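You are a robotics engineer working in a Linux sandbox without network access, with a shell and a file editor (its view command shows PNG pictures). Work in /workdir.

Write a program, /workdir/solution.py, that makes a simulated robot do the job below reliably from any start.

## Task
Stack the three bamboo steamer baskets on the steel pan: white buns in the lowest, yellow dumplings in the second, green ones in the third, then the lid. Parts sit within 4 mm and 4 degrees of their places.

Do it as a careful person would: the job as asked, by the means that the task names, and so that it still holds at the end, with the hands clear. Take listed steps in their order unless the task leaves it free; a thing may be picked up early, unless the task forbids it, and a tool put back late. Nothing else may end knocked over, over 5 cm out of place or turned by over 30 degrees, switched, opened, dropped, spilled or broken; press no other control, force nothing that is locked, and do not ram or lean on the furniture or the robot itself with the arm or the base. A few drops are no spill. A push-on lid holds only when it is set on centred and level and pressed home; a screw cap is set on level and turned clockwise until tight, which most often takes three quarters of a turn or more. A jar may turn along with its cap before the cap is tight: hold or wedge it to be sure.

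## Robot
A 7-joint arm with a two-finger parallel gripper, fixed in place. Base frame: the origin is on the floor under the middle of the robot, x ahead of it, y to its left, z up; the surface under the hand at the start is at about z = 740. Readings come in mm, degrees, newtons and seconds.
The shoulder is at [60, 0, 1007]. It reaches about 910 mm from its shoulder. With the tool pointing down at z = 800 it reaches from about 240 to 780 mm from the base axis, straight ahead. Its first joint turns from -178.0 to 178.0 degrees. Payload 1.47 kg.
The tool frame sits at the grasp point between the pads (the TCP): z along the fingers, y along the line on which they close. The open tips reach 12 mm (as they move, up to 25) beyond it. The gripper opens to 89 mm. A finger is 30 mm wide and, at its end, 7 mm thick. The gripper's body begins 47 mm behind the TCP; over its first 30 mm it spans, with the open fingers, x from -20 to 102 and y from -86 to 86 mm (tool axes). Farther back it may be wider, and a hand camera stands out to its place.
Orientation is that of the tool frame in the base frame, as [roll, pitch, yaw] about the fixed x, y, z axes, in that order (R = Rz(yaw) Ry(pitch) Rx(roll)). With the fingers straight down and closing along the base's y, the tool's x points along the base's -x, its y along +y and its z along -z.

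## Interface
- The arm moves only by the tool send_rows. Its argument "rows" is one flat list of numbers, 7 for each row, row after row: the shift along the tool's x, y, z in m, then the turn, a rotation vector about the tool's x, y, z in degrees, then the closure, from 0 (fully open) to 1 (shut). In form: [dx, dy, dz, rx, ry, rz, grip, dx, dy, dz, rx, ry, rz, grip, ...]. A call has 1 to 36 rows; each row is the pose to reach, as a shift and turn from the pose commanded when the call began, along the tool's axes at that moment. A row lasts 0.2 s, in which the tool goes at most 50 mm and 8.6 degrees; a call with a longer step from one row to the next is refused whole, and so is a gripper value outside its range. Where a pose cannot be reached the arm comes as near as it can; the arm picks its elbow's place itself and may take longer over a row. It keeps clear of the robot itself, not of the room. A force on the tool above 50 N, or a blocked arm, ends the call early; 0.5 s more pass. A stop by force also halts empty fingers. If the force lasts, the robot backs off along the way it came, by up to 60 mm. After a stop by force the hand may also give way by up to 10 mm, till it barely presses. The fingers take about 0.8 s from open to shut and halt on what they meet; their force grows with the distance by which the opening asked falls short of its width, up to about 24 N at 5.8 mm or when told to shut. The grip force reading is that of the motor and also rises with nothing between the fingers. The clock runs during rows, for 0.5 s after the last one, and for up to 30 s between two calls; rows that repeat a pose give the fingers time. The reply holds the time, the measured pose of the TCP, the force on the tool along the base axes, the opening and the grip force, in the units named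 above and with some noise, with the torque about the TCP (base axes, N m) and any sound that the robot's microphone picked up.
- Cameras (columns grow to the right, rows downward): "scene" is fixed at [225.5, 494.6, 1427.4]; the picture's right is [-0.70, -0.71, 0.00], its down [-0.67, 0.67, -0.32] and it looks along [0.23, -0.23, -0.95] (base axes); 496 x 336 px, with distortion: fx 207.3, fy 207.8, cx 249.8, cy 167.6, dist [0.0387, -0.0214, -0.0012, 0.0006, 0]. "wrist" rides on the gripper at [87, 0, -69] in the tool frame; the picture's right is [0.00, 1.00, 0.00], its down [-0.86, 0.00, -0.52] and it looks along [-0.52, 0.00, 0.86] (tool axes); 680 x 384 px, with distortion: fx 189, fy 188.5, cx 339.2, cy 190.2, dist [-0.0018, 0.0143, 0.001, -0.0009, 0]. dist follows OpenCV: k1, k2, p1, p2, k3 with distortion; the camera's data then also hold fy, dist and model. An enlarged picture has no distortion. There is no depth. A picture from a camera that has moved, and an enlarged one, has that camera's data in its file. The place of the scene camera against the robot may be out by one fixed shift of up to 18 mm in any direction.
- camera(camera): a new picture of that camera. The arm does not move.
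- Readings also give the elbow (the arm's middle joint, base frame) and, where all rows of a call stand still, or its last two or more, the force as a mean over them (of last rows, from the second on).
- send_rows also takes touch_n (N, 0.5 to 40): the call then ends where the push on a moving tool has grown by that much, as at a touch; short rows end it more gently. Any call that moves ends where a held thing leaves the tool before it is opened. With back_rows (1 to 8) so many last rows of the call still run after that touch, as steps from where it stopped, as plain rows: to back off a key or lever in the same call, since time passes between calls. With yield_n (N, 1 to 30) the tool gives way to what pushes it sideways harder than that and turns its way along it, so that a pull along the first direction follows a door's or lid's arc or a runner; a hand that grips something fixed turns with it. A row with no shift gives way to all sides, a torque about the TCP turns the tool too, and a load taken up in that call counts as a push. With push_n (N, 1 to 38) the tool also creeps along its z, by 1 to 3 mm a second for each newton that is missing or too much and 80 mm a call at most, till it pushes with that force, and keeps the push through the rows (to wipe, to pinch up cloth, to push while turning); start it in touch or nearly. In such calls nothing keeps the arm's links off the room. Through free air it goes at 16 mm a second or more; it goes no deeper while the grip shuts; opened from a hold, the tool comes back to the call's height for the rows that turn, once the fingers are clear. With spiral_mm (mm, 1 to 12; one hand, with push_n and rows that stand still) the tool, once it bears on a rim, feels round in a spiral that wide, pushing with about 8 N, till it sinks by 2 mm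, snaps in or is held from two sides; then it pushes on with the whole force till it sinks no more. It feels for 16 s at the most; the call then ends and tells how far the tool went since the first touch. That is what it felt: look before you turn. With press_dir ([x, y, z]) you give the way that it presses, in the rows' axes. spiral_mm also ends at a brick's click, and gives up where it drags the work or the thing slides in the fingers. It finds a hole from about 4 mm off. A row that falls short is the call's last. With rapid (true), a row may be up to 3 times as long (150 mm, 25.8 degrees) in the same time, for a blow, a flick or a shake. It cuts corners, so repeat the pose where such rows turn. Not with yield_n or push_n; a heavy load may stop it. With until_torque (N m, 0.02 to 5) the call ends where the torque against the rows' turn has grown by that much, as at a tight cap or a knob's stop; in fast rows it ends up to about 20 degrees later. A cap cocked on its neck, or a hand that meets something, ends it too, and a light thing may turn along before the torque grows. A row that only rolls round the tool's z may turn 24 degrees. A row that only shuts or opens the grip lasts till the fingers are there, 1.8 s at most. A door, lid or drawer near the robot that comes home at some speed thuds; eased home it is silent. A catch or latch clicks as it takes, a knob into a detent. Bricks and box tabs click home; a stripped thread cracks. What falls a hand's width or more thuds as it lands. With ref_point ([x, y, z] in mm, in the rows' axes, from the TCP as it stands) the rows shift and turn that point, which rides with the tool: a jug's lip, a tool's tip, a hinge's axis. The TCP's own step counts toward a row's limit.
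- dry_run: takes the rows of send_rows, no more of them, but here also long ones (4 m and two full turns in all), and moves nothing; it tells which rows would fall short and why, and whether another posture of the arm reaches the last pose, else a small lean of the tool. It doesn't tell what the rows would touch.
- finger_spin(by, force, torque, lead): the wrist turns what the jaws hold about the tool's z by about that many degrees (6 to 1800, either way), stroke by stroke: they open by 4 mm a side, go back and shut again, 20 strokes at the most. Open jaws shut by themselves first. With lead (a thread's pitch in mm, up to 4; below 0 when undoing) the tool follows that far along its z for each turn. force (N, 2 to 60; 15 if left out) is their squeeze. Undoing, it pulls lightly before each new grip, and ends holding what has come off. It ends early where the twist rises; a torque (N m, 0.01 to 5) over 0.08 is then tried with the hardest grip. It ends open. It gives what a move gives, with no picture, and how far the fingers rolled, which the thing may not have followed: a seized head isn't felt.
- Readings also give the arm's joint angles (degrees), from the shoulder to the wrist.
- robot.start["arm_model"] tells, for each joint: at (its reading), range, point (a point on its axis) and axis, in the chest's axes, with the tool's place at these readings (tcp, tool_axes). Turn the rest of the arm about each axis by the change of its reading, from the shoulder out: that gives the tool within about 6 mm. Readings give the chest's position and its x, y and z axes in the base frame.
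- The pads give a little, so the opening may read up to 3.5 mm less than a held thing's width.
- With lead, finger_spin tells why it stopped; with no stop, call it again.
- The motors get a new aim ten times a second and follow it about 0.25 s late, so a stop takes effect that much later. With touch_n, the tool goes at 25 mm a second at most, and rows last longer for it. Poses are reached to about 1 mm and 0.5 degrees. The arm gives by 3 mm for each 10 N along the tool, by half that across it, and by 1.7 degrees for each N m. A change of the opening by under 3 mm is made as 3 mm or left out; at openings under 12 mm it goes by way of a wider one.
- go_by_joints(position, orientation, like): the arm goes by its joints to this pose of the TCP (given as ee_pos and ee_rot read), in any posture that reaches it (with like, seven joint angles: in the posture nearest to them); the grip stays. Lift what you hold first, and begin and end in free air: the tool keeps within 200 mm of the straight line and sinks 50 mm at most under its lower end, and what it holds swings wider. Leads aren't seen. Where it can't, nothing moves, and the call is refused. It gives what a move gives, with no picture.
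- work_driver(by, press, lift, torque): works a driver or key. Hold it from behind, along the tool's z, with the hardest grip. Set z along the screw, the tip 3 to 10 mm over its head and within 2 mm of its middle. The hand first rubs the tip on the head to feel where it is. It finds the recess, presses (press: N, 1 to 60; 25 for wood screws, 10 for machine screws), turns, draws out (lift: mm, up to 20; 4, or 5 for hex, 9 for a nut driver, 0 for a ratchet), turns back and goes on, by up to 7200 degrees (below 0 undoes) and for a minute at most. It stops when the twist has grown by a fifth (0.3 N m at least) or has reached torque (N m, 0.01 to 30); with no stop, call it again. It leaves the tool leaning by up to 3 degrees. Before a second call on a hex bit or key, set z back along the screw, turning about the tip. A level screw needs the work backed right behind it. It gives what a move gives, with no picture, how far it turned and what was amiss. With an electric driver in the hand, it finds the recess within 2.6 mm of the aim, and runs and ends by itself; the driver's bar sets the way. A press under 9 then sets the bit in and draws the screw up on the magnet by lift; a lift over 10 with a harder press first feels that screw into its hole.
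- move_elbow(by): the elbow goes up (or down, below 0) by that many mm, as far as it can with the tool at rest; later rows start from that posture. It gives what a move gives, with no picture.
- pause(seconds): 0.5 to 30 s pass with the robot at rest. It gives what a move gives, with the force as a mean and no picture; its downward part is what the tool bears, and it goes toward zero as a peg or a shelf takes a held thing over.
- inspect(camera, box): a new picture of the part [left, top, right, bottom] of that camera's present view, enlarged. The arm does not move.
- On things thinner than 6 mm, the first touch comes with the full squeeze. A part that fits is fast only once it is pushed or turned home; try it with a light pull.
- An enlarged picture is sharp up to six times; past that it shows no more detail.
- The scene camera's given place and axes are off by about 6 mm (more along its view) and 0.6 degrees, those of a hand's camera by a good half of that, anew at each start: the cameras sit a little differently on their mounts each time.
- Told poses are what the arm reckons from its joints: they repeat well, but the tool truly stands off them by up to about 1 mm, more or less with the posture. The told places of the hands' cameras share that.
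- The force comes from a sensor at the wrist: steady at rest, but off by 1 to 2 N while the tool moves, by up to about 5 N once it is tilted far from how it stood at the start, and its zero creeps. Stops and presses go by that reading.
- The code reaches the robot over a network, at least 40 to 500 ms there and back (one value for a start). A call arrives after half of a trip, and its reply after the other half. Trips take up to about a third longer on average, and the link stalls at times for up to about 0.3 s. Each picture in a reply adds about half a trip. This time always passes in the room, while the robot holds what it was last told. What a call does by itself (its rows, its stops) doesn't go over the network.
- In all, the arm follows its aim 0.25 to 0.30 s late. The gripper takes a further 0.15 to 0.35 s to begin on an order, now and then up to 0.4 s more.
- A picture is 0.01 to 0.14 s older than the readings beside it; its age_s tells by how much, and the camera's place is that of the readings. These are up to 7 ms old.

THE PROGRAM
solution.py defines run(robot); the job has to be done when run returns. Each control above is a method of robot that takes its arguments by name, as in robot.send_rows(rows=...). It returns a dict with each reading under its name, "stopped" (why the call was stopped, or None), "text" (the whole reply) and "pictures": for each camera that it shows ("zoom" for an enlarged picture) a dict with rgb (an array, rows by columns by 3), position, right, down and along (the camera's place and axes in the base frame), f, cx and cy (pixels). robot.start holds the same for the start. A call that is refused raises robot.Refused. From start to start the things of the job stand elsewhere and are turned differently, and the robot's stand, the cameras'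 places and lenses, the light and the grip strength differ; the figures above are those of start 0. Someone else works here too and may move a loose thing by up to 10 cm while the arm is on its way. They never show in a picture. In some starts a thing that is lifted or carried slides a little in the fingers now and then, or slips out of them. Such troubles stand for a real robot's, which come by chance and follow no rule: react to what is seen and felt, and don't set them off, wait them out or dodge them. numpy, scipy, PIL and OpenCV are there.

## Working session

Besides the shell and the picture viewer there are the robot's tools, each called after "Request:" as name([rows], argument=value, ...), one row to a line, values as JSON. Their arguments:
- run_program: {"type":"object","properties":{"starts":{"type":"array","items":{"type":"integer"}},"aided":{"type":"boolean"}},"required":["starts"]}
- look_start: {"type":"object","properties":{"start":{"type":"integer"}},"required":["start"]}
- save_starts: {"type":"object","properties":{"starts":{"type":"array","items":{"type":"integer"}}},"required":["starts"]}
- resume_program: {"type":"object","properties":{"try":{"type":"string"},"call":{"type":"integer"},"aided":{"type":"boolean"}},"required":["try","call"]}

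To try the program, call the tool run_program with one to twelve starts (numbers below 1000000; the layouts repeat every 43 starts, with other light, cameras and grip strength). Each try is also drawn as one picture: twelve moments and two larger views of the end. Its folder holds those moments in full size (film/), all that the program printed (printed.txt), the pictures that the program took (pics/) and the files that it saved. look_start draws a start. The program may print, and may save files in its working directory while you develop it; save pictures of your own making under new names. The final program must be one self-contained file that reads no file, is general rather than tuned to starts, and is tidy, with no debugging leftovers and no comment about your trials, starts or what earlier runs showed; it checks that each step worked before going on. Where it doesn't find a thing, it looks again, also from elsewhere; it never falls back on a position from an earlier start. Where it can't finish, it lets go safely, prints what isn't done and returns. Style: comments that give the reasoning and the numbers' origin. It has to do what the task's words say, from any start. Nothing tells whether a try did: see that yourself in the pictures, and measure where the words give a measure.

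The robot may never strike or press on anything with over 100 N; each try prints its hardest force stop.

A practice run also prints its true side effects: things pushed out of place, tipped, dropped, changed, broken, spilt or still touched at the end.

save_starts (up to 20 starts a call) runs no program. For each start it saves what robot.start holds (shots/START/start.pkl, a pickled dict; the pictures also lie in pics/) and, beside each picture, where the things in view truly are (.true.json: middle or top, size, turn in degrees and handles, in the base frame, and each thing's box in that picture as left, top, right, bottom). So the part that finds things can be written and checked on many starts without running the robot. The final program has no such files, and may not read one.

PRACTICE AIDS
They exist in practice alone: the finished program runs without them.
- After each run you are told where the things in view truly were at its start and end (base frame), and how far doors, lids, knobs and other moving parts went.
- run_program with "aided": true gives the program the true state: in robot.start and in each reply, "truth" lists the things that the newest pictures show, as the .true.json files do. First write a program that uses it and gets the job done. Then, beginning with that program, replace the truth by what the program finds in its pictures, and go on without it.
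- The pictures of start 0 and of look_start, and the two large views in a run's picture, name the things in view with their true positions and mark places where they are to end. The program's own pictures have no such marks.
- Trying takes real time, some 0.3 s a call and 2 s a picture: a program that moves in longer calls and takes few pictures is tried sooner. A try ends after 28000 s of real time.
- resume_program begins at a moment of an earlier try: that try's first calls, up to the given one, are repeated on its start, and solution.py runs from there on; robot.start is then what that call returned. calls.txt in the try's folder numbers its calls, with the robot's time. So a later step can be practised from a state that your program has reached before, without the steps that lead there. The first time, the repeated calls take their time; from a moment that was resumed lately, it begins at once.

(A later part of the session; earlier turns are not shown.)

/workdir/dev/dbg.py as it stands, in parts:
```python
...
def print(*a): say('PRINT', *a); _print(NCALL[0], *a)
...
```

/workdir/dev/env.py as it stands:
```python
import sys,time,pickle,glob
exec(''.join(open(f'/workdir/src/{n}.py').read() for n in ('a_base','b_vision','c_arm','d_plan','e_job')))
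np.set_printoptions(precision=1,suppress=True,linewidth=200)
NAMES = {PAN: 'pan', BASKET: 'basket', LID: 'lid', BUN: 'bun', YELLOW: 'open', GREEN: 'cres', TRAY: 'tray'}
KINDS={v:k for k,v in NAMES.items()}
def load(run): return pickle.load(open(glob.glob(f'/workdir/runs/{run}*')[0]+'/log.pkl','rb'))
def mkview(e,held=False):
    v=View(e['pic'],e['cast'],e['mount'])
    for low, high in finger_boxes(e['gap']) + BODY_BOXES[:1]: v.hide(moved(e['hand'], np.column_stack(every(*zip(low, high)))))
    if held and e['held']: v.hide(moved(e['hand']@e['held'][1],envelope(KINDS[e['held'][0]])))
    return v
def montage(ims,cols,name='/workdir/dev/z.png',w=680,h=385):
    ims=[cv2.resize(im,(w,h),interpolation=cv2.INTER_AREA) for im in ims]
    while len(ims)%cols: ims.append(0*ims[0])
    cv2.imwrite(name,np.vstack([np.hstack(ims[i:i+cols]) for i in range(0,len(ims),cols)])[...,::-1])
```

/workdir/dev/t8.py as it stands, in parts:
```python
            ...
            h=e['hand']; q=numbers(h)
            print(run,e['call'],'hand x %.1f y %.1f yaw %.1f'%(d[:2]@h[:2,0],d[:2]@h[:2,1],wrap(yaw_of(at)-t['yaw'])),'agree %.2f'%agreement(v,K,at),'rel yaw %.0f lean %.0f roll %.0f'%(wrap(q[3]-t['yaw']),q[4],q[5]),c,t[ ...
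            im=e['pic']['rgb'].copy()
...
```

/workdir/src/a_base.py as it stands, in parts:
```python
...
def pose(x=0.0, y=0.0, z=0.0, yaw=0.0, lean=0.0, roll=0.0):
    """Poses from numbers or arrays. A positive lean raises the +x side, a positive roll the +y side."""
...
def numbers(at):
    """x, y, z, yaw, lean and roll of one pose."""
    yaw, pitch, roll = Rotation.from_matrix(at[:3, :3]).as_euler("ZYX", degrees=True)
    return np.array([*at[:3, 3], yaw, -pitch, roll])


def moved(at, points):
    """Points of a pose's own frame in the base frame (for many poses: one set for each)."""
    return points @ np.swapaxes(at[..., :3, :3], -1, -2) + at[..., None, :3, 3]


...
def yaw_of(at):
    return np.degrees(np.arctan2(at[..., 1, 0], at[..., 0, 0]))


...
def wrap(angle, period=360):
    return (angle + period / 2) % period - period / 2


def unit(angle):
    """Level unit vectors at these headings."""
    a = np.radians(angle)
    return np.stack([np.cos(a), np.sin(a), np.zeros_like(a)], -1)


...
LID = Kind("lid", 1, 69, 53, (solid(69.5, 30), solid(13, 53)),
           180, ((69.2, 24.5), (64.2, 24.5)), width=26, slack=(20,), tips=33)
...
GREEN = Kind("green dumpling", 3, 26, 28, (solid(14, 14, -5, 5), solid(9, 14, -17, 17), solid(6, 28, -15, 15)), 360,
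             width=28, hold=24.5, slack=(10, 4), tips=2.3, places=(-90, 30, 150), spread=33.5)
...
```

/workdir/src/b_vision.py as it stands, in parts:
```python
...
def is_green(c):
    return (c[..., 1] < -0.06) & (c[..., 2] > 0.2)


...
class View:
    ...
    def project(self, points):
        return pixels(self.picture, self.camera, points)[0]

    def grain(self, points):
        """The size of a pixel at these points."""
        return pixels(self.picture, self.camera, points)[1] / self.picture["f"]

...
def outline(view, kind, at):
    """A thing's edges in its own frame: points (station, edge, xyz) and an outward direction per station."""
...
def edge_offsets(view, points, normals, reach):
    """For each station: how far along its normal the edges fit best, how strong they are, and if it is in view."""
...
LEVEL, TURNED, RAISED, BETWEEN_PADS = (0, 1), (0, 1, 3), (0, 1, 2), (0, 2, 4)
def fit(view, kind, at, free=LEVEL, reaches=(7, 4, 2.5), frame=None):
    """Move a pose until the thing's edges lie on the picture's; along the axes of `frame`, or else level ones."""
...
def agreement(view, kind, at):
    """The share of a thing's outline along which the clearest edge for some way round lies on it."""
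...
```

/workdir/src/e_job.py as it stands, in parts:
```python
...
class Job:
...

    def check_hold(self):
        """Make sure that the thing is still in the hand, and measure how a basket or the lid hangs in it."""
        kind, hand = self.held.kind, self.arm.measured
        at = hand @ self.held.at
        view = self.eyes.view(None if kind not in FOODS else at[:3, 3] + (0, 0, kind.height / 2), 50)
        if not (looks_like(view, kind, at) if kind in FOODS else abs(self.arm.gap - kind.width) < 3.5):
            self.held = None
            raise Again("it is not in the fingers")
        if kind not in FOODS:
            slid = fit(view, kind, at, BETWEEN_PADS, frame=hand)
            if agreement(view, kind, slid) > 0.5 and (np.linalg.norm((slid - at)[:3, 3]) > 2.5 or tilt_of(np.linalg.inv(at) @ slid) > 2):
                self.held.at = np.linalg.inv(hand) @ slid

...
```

View /workdir/dev/z.png

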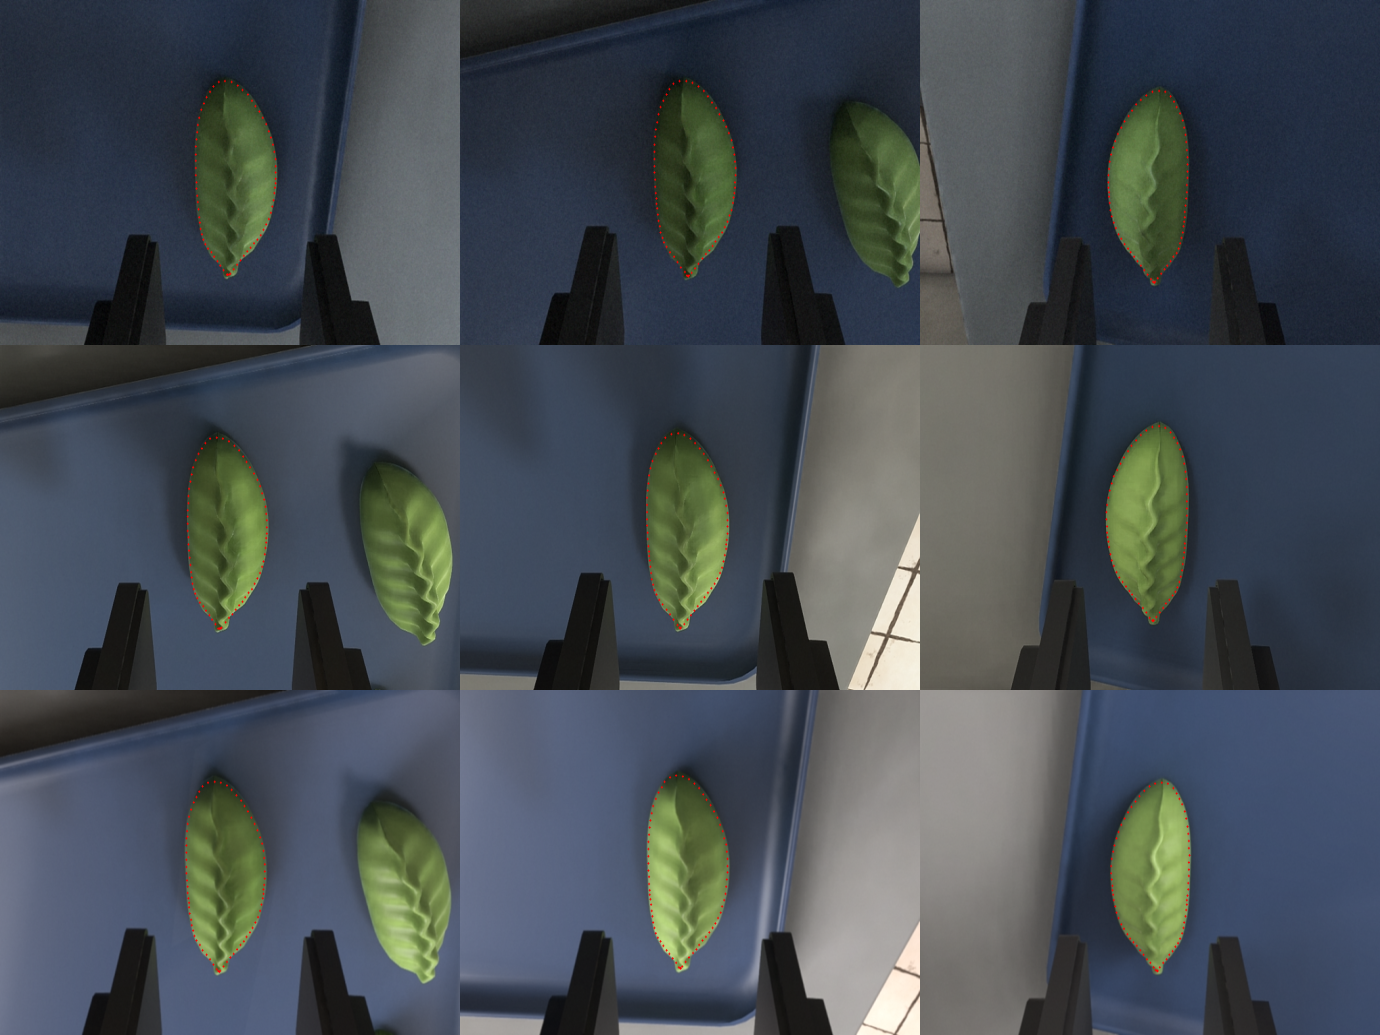

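```bash
cd /workdir; cat > dev/t9.py <<'EOF'
exec(open('dev/env.py').read())
from scipy.optimize import minimize
cases=[]
for run in sys.argv[1:]:
    L=load(run); n={}
    for e in L:
        who=e['who'][-2]
        if who not in('take','review') or not e['truth']: continue
        v=mkview(e)
        for t in e['truth']:
            if 'cres' not in t['name'] or t['tilt']>3: continue
            c=np.array(t['centre']); foot=744 if who=='take' else 895
            if who=='take' and np.linalg.norm(np.array(e['args'][0])-c)>8: continue
            if who=='review' and c[2]<880: continue
            if who=='take' or n.get(who,0)<3:
                at=fit(v,GREEN,pose(*c[:2],foot,t['yaw']),TURNED)
                # sub-pixel outline from the green mask
                col=v.colours; g=(col[...,2]-col[...,1]); m=(is_green(col)).astype(np.uint8)
                k,lab=cv2.connectedComponents(m); p=v.project(moved(at,np.array([[0,0,14.]])))[0].astype(int)
                cs,_=cv2.findContours((lab==lab[p[1],p[0]]).astype(np.uint8),cv2.RETR_EXTERNAL,cv2.CHAIN_APPROX_NONE)
                pts=cs[0][:,0].astype(float); cases.append([who,run,v,at,pts,c,e['hand'],t['yaw']]); n[who]=n.get(who,0)+1
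def body(P):
    L,m0,m1,hw,he,cr,ce,z0,e0=P
    along=np.sin(np.linspace(-np.pi/2,np.pi/2,25)); full=np.maximum(1-along**2,0)
    x,middle,half,crest=L*along,m0-m1*full,hw*full**he,e0+(cr-e0)*full**ce
    layers=[(side*wide,z) for side in (-1,1) for wide,z in ((0.85,0),(1,z0),(0.94,z0+0.24*crest))]
    return np.vstack([np.c_[x,middle+wide*half,z+0*x] for wide,z in layers+[(0,z0+crest)]])
A=unit(np.arange(0,360,7.5))[:,:2]
sup=[(c[4]@A.T).max(0)+0.5 for c in cases]
def res(x):
    B=body(x[:9]); out=[]
    for i,c in enumerate(cases):
        q=x[9+4*i:13+4*i]; at=c[3]@pose(q[0],q[1],0,q[2]); g=c[2].grain(at[:3,3])
        out.append(((c[2].project(moved(at,B))@A.T).max(0)-sup[i])*g+q[3]); out.append([q[3]*10])
    return np.concatenate(out+[(x[:9]-P0)*[.3,.3,.3,.3,3,3,3,.3,.1]])
P0=np.array([25.2,3.5,3.9,14,.46,24.5,.41,4.3,0.])
x0=np.r_[P0,np.zeros(4*len(cases))]; print('before',res(x0).std())
s=least_squares(res,x0,loss='soft_l1',f_scale=.4,max_nfev=25); np.set_printoptions(precision=2); print(s.x[:9],s.fun.std())
for i,c in enumerate(cases):
    q=s.x[9+4*i:13+4*i]; at=c[3]@pose(q[0],q[1],0,q[2]); d=at[:2,3]-c[5][:2]; h=c[6]; d0=c[3][:2,3]-c[5][:2]
    print(c[0],c[1],'x %.1f (was %.1f) y %.1f yaw %.1f grow %.2f'%(d@h[:2,0],d0@h[:2,0],d@h[:2,1],wrap(yaw_of(at)-c[7]),q[3]))
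EOF
python3 dev/t9.py 021_start18 021_start15 021_start21 021_start33
```

```text
before 1.9411766926105896
[24.94  3.85  2.95 12.74  0.52 24.53  1.02  3.56 10.46] 1.712871550000763
take 021_start18 x -2.1 (was -1.9) y -0.5 yaw 1.1 grow 1.51
review 021_start18 x 0.6 (was 1.4) y 1.3 yaw -0.1 grow -0.28
review 021_start18 x -0.5 (was 0.3) y 1.9 yaw -0.6 grow -0.34
review 021_start18 x 0.1 (was 0.5) y 1.2 yaw 0.4 grow -0.35
take 021_start18 x -1.5 (was -1.3) y -0.7 yaw 1.0 grow 1.43
take 021_start18 x -0.7 (was -0.6) y -0.0 yaw -1.1 grow 1.48
take 021_start15 x -0.3 (was -0.1) y -0.4 yaw 1.4 grow 1.43
review 021_start15 x -1.8 (was -1.0) y 0.4 yaw 0.3 grow -0.22
take 021_start15 x -1.0 (was -0.9) y -1.5 yaw 1.2 grow 1.55
review 021_start15 x -0.7 (was 0.5) y -1.3 yaw -0.7 grow -0.23
review 021_start15 x 0.8 (was 1.2) y 0.0 yaw 0.4 grow -0.03
take 021_start15 x -2.3 (was -2.1) y 1.7 yaw -0.9 grow 1.51
take 021_start21 x 0.5 (was 0.5) y -0.2 yaw -0.3 grow 1.45
review 021_start21 x -0.5 (was -0.3) y -0.8 yaw -0.6 grow -0.27
take 021_start21 x 0.4 (was 0.6) y -0.9 yaw -0.2 grow 1.53
review 021_start21 x 0.8 (was 2.0) y -1.1 yaw -0.5 grow -0.12
review 021_start21 x 1.0 (was 1.4) y -0.8 yaw -1.0 grow -0.02
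take 021_start21 x -2.0 (was -1.9) y 0.4 yaw -1.9 grow 1.44
take 021_start33 x -0.7 (was -0.5) y 0.4 yaw -1.7 grow 1.75
review 021_start33 x -2.0 (was -0.9) y -0.1 yaw 1.4 grow -0.05
take 021_start33 x -2.8 (was -2.7) y -0.2 yaw 0.3 grow 1.76
review 021_start33 x -2.1 (was -0.8) y 0.8 yaw 0.2 grow -0.07
review 021_start33 x -0.5 (was 0.0) y 1.3 yaw -0.5 grow -0.03
take 021_start33 x 0.2 (was 0.4) y -0.2 yaw -1.7 grow 1.71/workdir/dev/t9.py:25: RuntimeWarning: divide by zero encountered in power
  x,middle,half,crest=L*along,m0-m1*full,hw*full**he,e0+(cr-e0)*full**ce
<string>:48: RuntimeWarning: invalid value encountered in matmul
```

```bash
cd /workdir; sed -n '/^6[0-9] fetch/,/^86/p' runs/021_start33*/trace.txt | head -24; sed -n 63,73p runs/021_start33*/calls.txt; echo; sed -n '/^7[0-9] fetch/,/^99/p' runs/021_start6*/trace.txt | head -20; sed -n 78,86p runs/021_start6*/calls.txt; grep -c "left the tool" runs/021*/trace.txt;  grep -h -A1 "left the tool" runs/021*/trace.txt | cut -c1-200 | grep -v "^--" | head -50
```

```text
62 fetch bun [452.1 599.6 744.    0. ] err [1.1 0.6 0.5] yaw 0.0 tilt 0.0/0
66   down short -0.2  [0.0, 0.1, 0.3] [ 446.6  599.6  772.5 -179.9   -5.1   -0.1] tw 123 st 625 xy 0.3
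67 took bun [ 446.9  599.4  773.  -179.9   -5.     0.1] tw 123 st 626 gap 41.6 F 1.2
68 STOP stopped in row 5: the held thing left the tool; the commanded pose is now the measured one [0.5, 0.0, 0.7] 48.3
68 PRINT white bun: stopped in row 5: the held thing left the tool; the commanded pose is now the measured one; trying again
70   down short 10.3 touch [0.1, 0.1, 0.8] [ 447.   599.5  783.1 -179.9   -5.     0.1] tw 123 st 627 xy 0.2
74 review bun top err [-0.7  0.6  0.5] yaw -0.2 tilt 0.0/0 
     miss 0.5 err [-0.6  1.2  0.5] yaw 0.0 tilt 0.0/0
76 fetch bun [451.1 600.7 744.    0. ] err [1.1 0.7 0.5] yaw 0.0 tilt 0.0/0
80   down short -0.1  [0.0, 0.2, 0.4] [445.  600.3 772.6 179.9  -4.9   0.1] tw 123 st 626 xy 0.7
82 STOP stopped in row 1: the held thing left the tool; the commanded pose is now the measured one [-0.2, 0.1, 0.2] 42.0
83 took bun [ 444.9  600.2  773.1 -179.6   -4.9    0.1] tw 123 st 626 gap 40.7 F 1.0
85 hold 40.7 0.8 err [0.3 0.7 1.9] yaw 0.0 tilt 0.3/0
88   down short 0.6  [0.4, 0.7, 0.4] [557.4 430.2 827.1  82.7  -4.9  -0.5] tw 42 st 600 xy 0.6
92 review bun top err [-0.5  0.5  0.5] yaw -0.2 tilt 0.0/0 
     miss 0.4 err [0.1 1.  0.5] yaw 0.0 tilt 0.0/0 
     miss 0.6 err [-0.5  1.2  0.5] yaw 0.0 tilt 0.0/0
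94 fetch bun [376.2 606.  744.    0. ] err [0.2 1.  0.5] yaw 0.0 tilt 0.0/0
98   down short -0.1  [-0.1, 0.4, 0.3] [375.8 599.5 774.3  89.5  15.2   0.4] tw 27 st 548 xy 0.4
99 took bun [375.9 599.5 774.8  89.5  15.2   0.4] tw 27 st 548 gap 41.2 F 1.6
101 hold 41.2 0.7 err [0.4 0.6 1.3] yaw 0.0 tilt 5.1/5
104   down short -0.4  [0.0, 0.4, -0.1] [581.4 464.7 828.5  22.6  20.1  -0.1] tw -19 st 548 xy 0.5
108 review bun top err [-0.4  0.6  0.5] yaw -0.2 tilt 0.0/0 
     miss 0.5 err [0.3 1.2 0.5] yaw 0.0 tilt 0.0/0 
63 130.4 s send_rows
64 130.7 s inspect
65 134.0 s send_rows
66 139.2 s send_rows
67 140.8 s send_rows
68 142.4 s send_rows
69 145.6 s send_rows
70 151.5 s send_rows
71 153.1 s send_rows
72 155.5 s send_rows
73 159.3 s send_rows

76 fetch bun [440.3 570.6 744.    0. ] err [1.3 0.6 0.5] yaw 0.0 tilt 0.0/0
80   down short -0.4  [0.0, 0.1, 0.2] [437.1 573.6 772.3 135.   -5.1   0.1] tw 78 st 616 xy 0.3
81 took bun [437.1 573.6 772.7 135.   -5.1   0.1] tw 78 st 616 gap 41.1 F 1.1
82 STOP stopped in row 6: the held thing left the tool; the commanded pose is now the measured one [0.1, 0.0, 0.3] 39.9
82 PRINT white bun: stopped in row 6: the held thing left the tool; the commanded pose is now the measured one; trying again
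84   down short 10.3 touch [0.1, -0.1, 1.3] [437.4 573.7 782.9 135.   -5.1  -0. ] tw 78 st 616 xy 0.4
88 review bun top err [ 0.9 -0.1  0.5] yaw 0.1 tilt 0.0/0 
     miss 1.7 err [0.2 0.1 0.5] yaw 0.0 tilt 0.0/0
90 fetch bun [441.9 571.7 744.    0. ] err [0.9 0.7 0.5] yaw 0.0 tilt 0.0/0
94   down short 0.1  [0.2, -0.1, 0.4] [432.2 570.7 774.5   0.2  14.8  -0.2] tw -57 st 574 xy 0.6
95 took bun [432.1 570.8 774.1   0.2  14.8  -0.2] tw -57 st 574 gap 41.1 F 1.1
97 hold 41.1 1.5 err [-0.3 -0.8 -0. ] yaw 0.0 tilt 5.0/5
100   down short -0.0  [0.1, 0.0, 0.1] [559.7 427.9 830.2 -97.8  10.    0.2] tw -138 st 619 xy 0.4
104 review bun top err [ 1.8 -0.6  0.5] yaw 0.1 tilt 0.0/0 
     miss 1.6 err [ 1.  -0.3  0.5] yaw 0.0 tilt 0.0/0 
     miss 1.3 err [ 1.6 -0.1  0.5] yaw 0.0 tilt 0.0/0
106 fetch bun [368.1 590.7 744.    0. ] err [ 2.1 -0.3  0.5] yaw 0.0 tilt 0.0/0
110   down short 0.3  [0.0, 0.2, 0.2] [369.6 590.3 773.   -0.3  -5.1   0. ] tw -63 st 601 xy 0.6
111 STOP stopped in row 2: the held thing left the tool; the commanded pose is now the measured one [-0.3, 0.0, 1.3] 40.8
112 took bun [369.6 590.  772.1   0.   -5.    0. ] tw -62 st 601 gap 41.1 F 1.0
78 145.2 s inspect
79 148.4 s send_rows
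80 153.5 s send_rows
81 155.0 s send_rows
82 156.7 s send_rows
83 159.1 s send_rows
84 164.8 s send_rows
85 166.3 s send_rows
86 168.6 s send_rows
runs/021_start15/trace.txt:3
runs/021_start18/trace.txt:2
runs/021_start21/trace.txt:2
runs/021_start33/trace.txt:5
runs/021_start6/trace.txt:4
runs/021_start9/trace.txt:1
138 STOP stopped in row 2: the held thing left the tool; the commanded pose is now the measured one [-0.1, -0.1, 0.1] 30.4
139 took open [313.7 596.1 781.3  60.    5.   -0.1] tw -7 st 551 gap 30.8 F 0.6
155 STOP stopped in row 2: the held thing left the tool; the commanded pose is now the measured one [-0.1, -0.1, 0.2] 30.8
156 took open [414.9 527.2 780.3 104.9  -0.    0.1] tw 49 st 560 gap 31.2 F 0.2
172 STOP stopped in row 2: the held thing left the tool; the commanded pose is now the measured one [-0.4, -0.5, 0.1] 30.8
173 took open [341.5 527.4 782.1  60.1  10.1  -0.2] tw -2 st 480 gap 30.8 F 1.1
142 STOP stopped in row 2: the held thing left the tool; the commanded pose is now the measured one [-0.7, 0.4, -0.4] 30.4
143 took open [290.  553.6 782.6  60.   15.2  -0.1] tw -7 st 462 gap 30.8 F 0.2
172 STOP stopped in row 2: the held thing left the tool; the commanded pose is now the measured one [-0.3, 0.6, -0.4] 30.8
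173 took open [418.3 494.3 780.9  74.9  -4.7   0.4] tw 21 st 555 gap 30.8 F 0.0
66 STOP stopped in row 2: the held thing left the tool; the commanded pose is now the measured one [-0.4, -0.1, 0.1] 41.6
67 took bun [296.3 708.4 774.7 120.2  20.3  -0.4] tw 49 st 618 gap 41.6 F 1.0
153 STOP stopped in row 2: the held thing left the tool; the commanded pose is now the measured one [-0.4, -0.1, 0.2] 30.4
154 took open [181.2 641.4 779.2  75.    0.3   0. ] tw -4 st 576 gap 30.7 F 0.1
50 STOP stopped in row 2: the held thing left the tool; the commanded pose is now the measured one [0.3, -0.1, 0.5] 41.2
51 took bun [355.2 666.6 775.3  90.   20.    0. ] tw 24 st 581 gap 41.2 F 0.9
68 STOP stopped in row 5: the held thing left the tool; the commanded pose is now the measured one [0.5, 0.0, 0.7] 48.3
68 PRINT white bun: stopped in row 5: the held thing left the tool; the commanded pose is now the measured one; trying again
70   down short 10.3 touch [0.1, 0.1, 0.8] [ 447.   599.5  783.1 -179.9   -5.     0.1] tw 123 st 627 xy 0.2
82 STOP stopped in row 1: the held thing left the tool; the commanded pose is now the measured one [-0.2, 0.1, 0.2] 42.0
83 took bun [ 444.9  600.2  773.1 -179.6   -4.9    0.1] tw 123 st 626 gap 40.7 F 1.0
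168 STOP stopped in row 2: the held thing left the tool; the commanded pose is now the measured one [-0.2, 0.2, 0.7] 30.9
169 took open [326.9 545.8 780.   60.    0.3  -0.1] tw -4 st 531 gap 30.9 F 1.0
64 STOP stopped in row 2: the held thing left the tool; the commanded pose is now the measured one [0.1, -0.1, 0.6] 40.8
65 took bun [357.8 653.  775.7  75.   25.1  -0.1] tw 10 st 547 gap 40.8 F 0.9
82 STOP stopped in row 6: the held thing left the tool; the commanded pose is now the measured one [0.1, 0.0, 0.3] 39.9
82 PRINT white bun: stopped in row 6: the held thing left the tool; the commanded pose is now the measured one; trying again
84   down short 10.3 touch [0.1, -0.1, 1.3] [437.4 573.7 782.9 135.   -5.1  -0. ] tw 78 st 616 xy 0.4
111 STOP stopped in row 2: the held thing left the tool; the commanded pose is now the measured one [-0.3, 0.0, 1.3] 40.8
112 took bun [369.6 590.  772.1   0.   -5.    0. ] tw -62 st 601 gap 41.1 F 1.0
75 STOP stopped in row 2: the held thing left the tool; the commanded pose is now the measured one [0.1, 0.2, -0.1] 42.0
77 took bun [234.2 581.3 773.9  74.9  10.2   0.1] tw 2 st 488 gap 40.8 F 1.3
```

```bash
cd /workdir; cat > dev/t3.py <<'EOF'
exec(open('dev/env.py').read())
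ims=[]
for run in sys.argv[1:]:
    L=load(run)
    for e in L:
        if e['who'][-2]!='check_hold' or e['held'][0] not in ('basket','lid'): continue
        kind=KINDS[e['held'][0]]; v=mkview(e); at=e['hand']@e['held'][1]
        slid=fit(v,kind,at,BETWEEN_PADS,frame=e['hand']); s2=fit(v,kind,at,(0,2),frame=e['hand'])
        own,normals=outline(v,kind,at); off,_,seen=edge_offsets(v,moved(at,own),normals@at[:3,:3].T,4)
        T=[t for t in e['truth'] or [] if NAMES[kind] in t['name']]; c=lambda a:moved(a,np.array([[0,0,kind.height/2]]))[0]
        t=min(T,key=lambda t:np.linalg.norm(c(at)-t['centre'])) if T else dict(centre=np.nan,tilt=np.nan)
        print(run,e['call'],kind.name,'lean %.0f'%numbers(e['hand'])[4],'seen %.2f'%seen.mean(),'off %.1f/%.1f'%(np.median(off[seen]),np.percentile(np.abs(off[seen]),80)),'agree %.2f -> %.2f'%(agreement(v,kind,at),agreement(v,kind,slid)),'fit',numbers(np.linalg.inv(e['hand']@e['held'][1])@slid)[[0,1,2,4,5]],'xz only',(s2-at)[:3,3],'err',c(at)-t['centre'],t['tilt'])
        if kind is LID:
            im=e['pic']['rgb'].copy()
            for p in v.project(moved(at,own.reshape(-1,3))): cv2.circle(im,tuple(p.astype(int)),1,(255,0,0),-1)
            ims.append(im)
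montage(ims[:4],2)
EOF
python3 dev/t3.py 021_start18 021_start15 021_start21 021_start33 021_start9 021_start6
```

```text
Traceback (most recent call last):
  File "/workdir/dev/t3.py", line 17, in <module>
    montage(ims[:4],2)
    ~~~~~~~^^^^^^^^^^^
  File "<string>", line 15, in montage
ValueError: need at least one array to concatenate
```

View /workdir/dev/z.png

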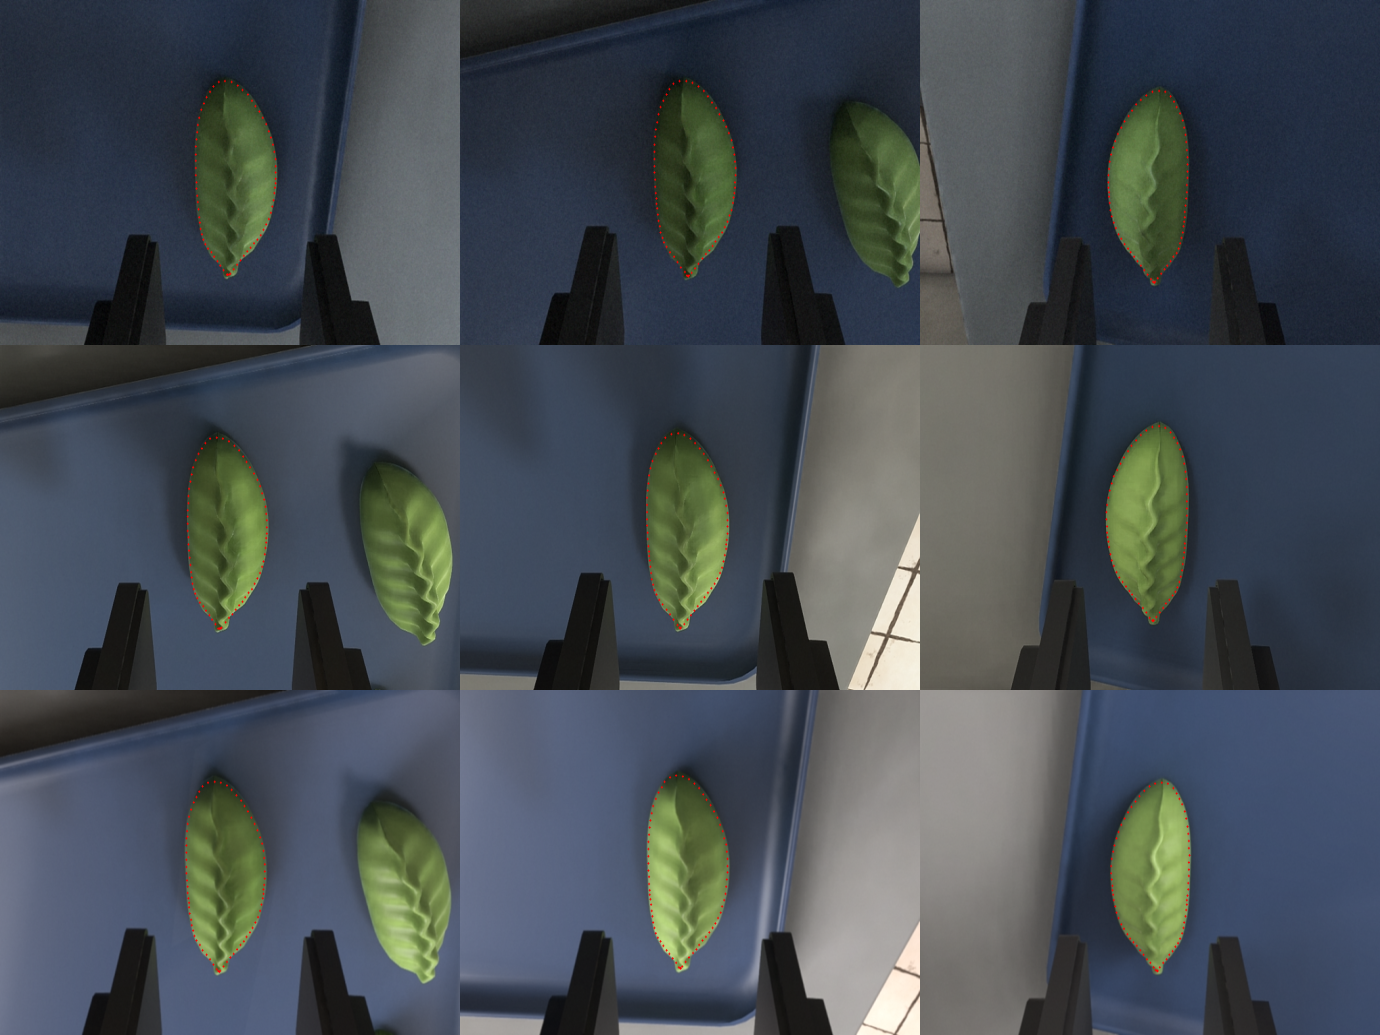

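```bash
cd /workdir; sed -i "s/e\['who'\]\[-2\]!='check_hold'/'check_hold' not in e['who']/" dev/t3.py; python3 dev/t3.py 021_start18 021_start15 021_start21 021_start33 021_start9 021_start6
```

```text
021_start18 41 basket lean 20 seen 0.56 off 1.6/2.3 agree 0.61 -> 0.93 fit [ 0.5  0.6  1.5 -0.5 -0.6] xz only [0.1 0.1 0.9] err [-0.4  0.1 -1.3] 1
021_start18 110 basket lean 0 seen 0.64 off 1.1/2.2 agree 0.44 -> 0.92 fit [-0.2  0.   1.   0.2 -0. ] xz only [-0.1  0.   1.1] err [ 0.1  0.5 -0.7] 0
021_start18 236 basket lean -0 seen 0.64 off 0.2/1.3 agree 0.73 -> 0.95 fit [ 0.1  0.8 -0.2  0.   0.1] xz only [ 0.2  0.7 -0.2] err [0.2 0.1 0.1] 0
021_start18 337 lid lean 7 seen 0.79 off -0.1/1.1 agree 0.82 -> 0.86 fit [ 2.1  0.  -0.5  3.6 -0. ] xz only [ 0.5 -0.1 -1.1] err [-1.   0.7  0.3] 0
021_start15 34 basket lean -0 seen 0.65 off 0.6/2.1 agree 0.36 -> 0.91 fit [ 0.1 -0.5  0.9 -0.   0.1] xz only [ 0.  -0.6  0.9] err [-0.3 -0.4  0.2] 0
021_start15 122 basket lean 0 seen 0.64 off -0.2/0.6 agree 0.84 -> 0.82 fit [ 0.3 -0.1 -0.1 -0.1  0. ] xz only [ 0.3 -0.1 -0.1] err [-0.5  0.9 -0.3] 0
021_start15 221 basket lean -0 seen 0.65 off 0.8/1.6 agree 0.67 -> 0.97 fit [-0.1 -0.4  0.9  0.1  0.4] xz only [-0.1 -0.3  1.1] err [ 0.3  0.5 -0.8] 0
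021_start15 290 lid lean 7 seen 0.79 off -0.4/1.0 agree 0.83 -> 0.71 fit [-1.8  0.   0.6 -4.5  0. ] xz only [-0.4  0.  -1.1] err [0.6 0.7 0.4] 0
021_start21 34 basket lean -0 seen 0.64 off 1.1/2.6 agree 0.31 -> 0.99 fit [ 0.  -0.2  1.2  0.  -0. ] xz only [ 0.  -0.2  1.2] err [ 0.9 -0.4 -0. ] 0
021_start21 105 basket lean 0 seen 0.65 off 1.2/2.4 agree 0.31 -> 1.00 fit [-0.  -0.   1.3  0.1  0.4] xz only [0.  0.  1.6] err [ 1.2 -0.6  0.2] 0
021_start21 193 basket lean 0 seen 0.64 off -0.0/0.6 agree 0.95 -> 0.95 fit [-0.2  0.5  0.  -0.1  0.3] xz only [-0.1  0.5  0.2] err [ 1.4 -0.9 -0.2] 0
021_start21 264 lid lean -0 seen 0.81 off -0.2/0.5 agree 0.89 -> 0.89 fit [-0.1  0.5 -0.4 -0.1  0.2] xz only [ 0.1 -0.5 -0.4] err [ 0.7  0.7 -0.4] 0
021_start33 34 basket lean -0 seen 0.64 off 0.5/0.9 agree 0.97 -> 0.99 fit [ 0.   0.6  0.  -0.  -0.5] xz only [ 0.1  0.5 -0.3] err [ 0.7 -0.   0.9] 0
021_start33 120 basket lean 0 seen 0.55 off 1.9/2.6 agree 0.25 -> 0.79 fit [-0.8 -0.5  1.3 -0.2 -0.1] xz only [0.8 0.4 1.4] err [-0.1  0.1 -0. ] 0
021_start33 217 basket lean -0 seen 0.65 off 1.0/1.7 agree 0.82 -> 0.99 fit [ 0.   0.3  0.6 -0.1 -0.5] xz only [0.  0.1 0.2] err [ 0.8 -0.1 -0.1] 0
021_start33 286 lid lean 7 seen 0.81 off 0.3/0.9 agree 0.86 -> 0.94 fit [ 0.3 -1.1  0.3 -0.1  0.4] xz only [-0.2  1.2  0.5] err [ 0.   0.  -0.2] 0
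021_start9 42 basket lean 0 seen 0.51 off 2.0/2.8 agree 0.13 -> 0.93 fit [ 0.1  0.1  1.3 -0.3 -0.1] xz only [-0.1 -0.   1.4] err [-0.2  1.2  0.1] 0
021_start9 113 basket lean -0 seen 0.51 off 0.5/0.9 agree 0.88 -> 0.88 fit [ 0.2  0.   0.3 -0.2  0. ] xz only [ 0.3 -0.   0.3] err [-0.8  0.3  0.8] 0
021_start6 48 basket lean -0 seen 0.64 off 1.0/1.2 agree 0.91 -> 0.92 fit [1.  0.4 0.7 0.2 0.1] xz only [1.2 0.3 0.9] err [ 0.1 -0.4 -0.4] 0
021_start6 133 basket lean 0 seen 0.65 off 0.9/1.6 agree 0.75 -> 0.92 fit [-1.6 -0.9  0.5 -0.1 -0. ] xz only [1.7 0.7 0.5] err [-0.8 -0.4  0.1] 0
```

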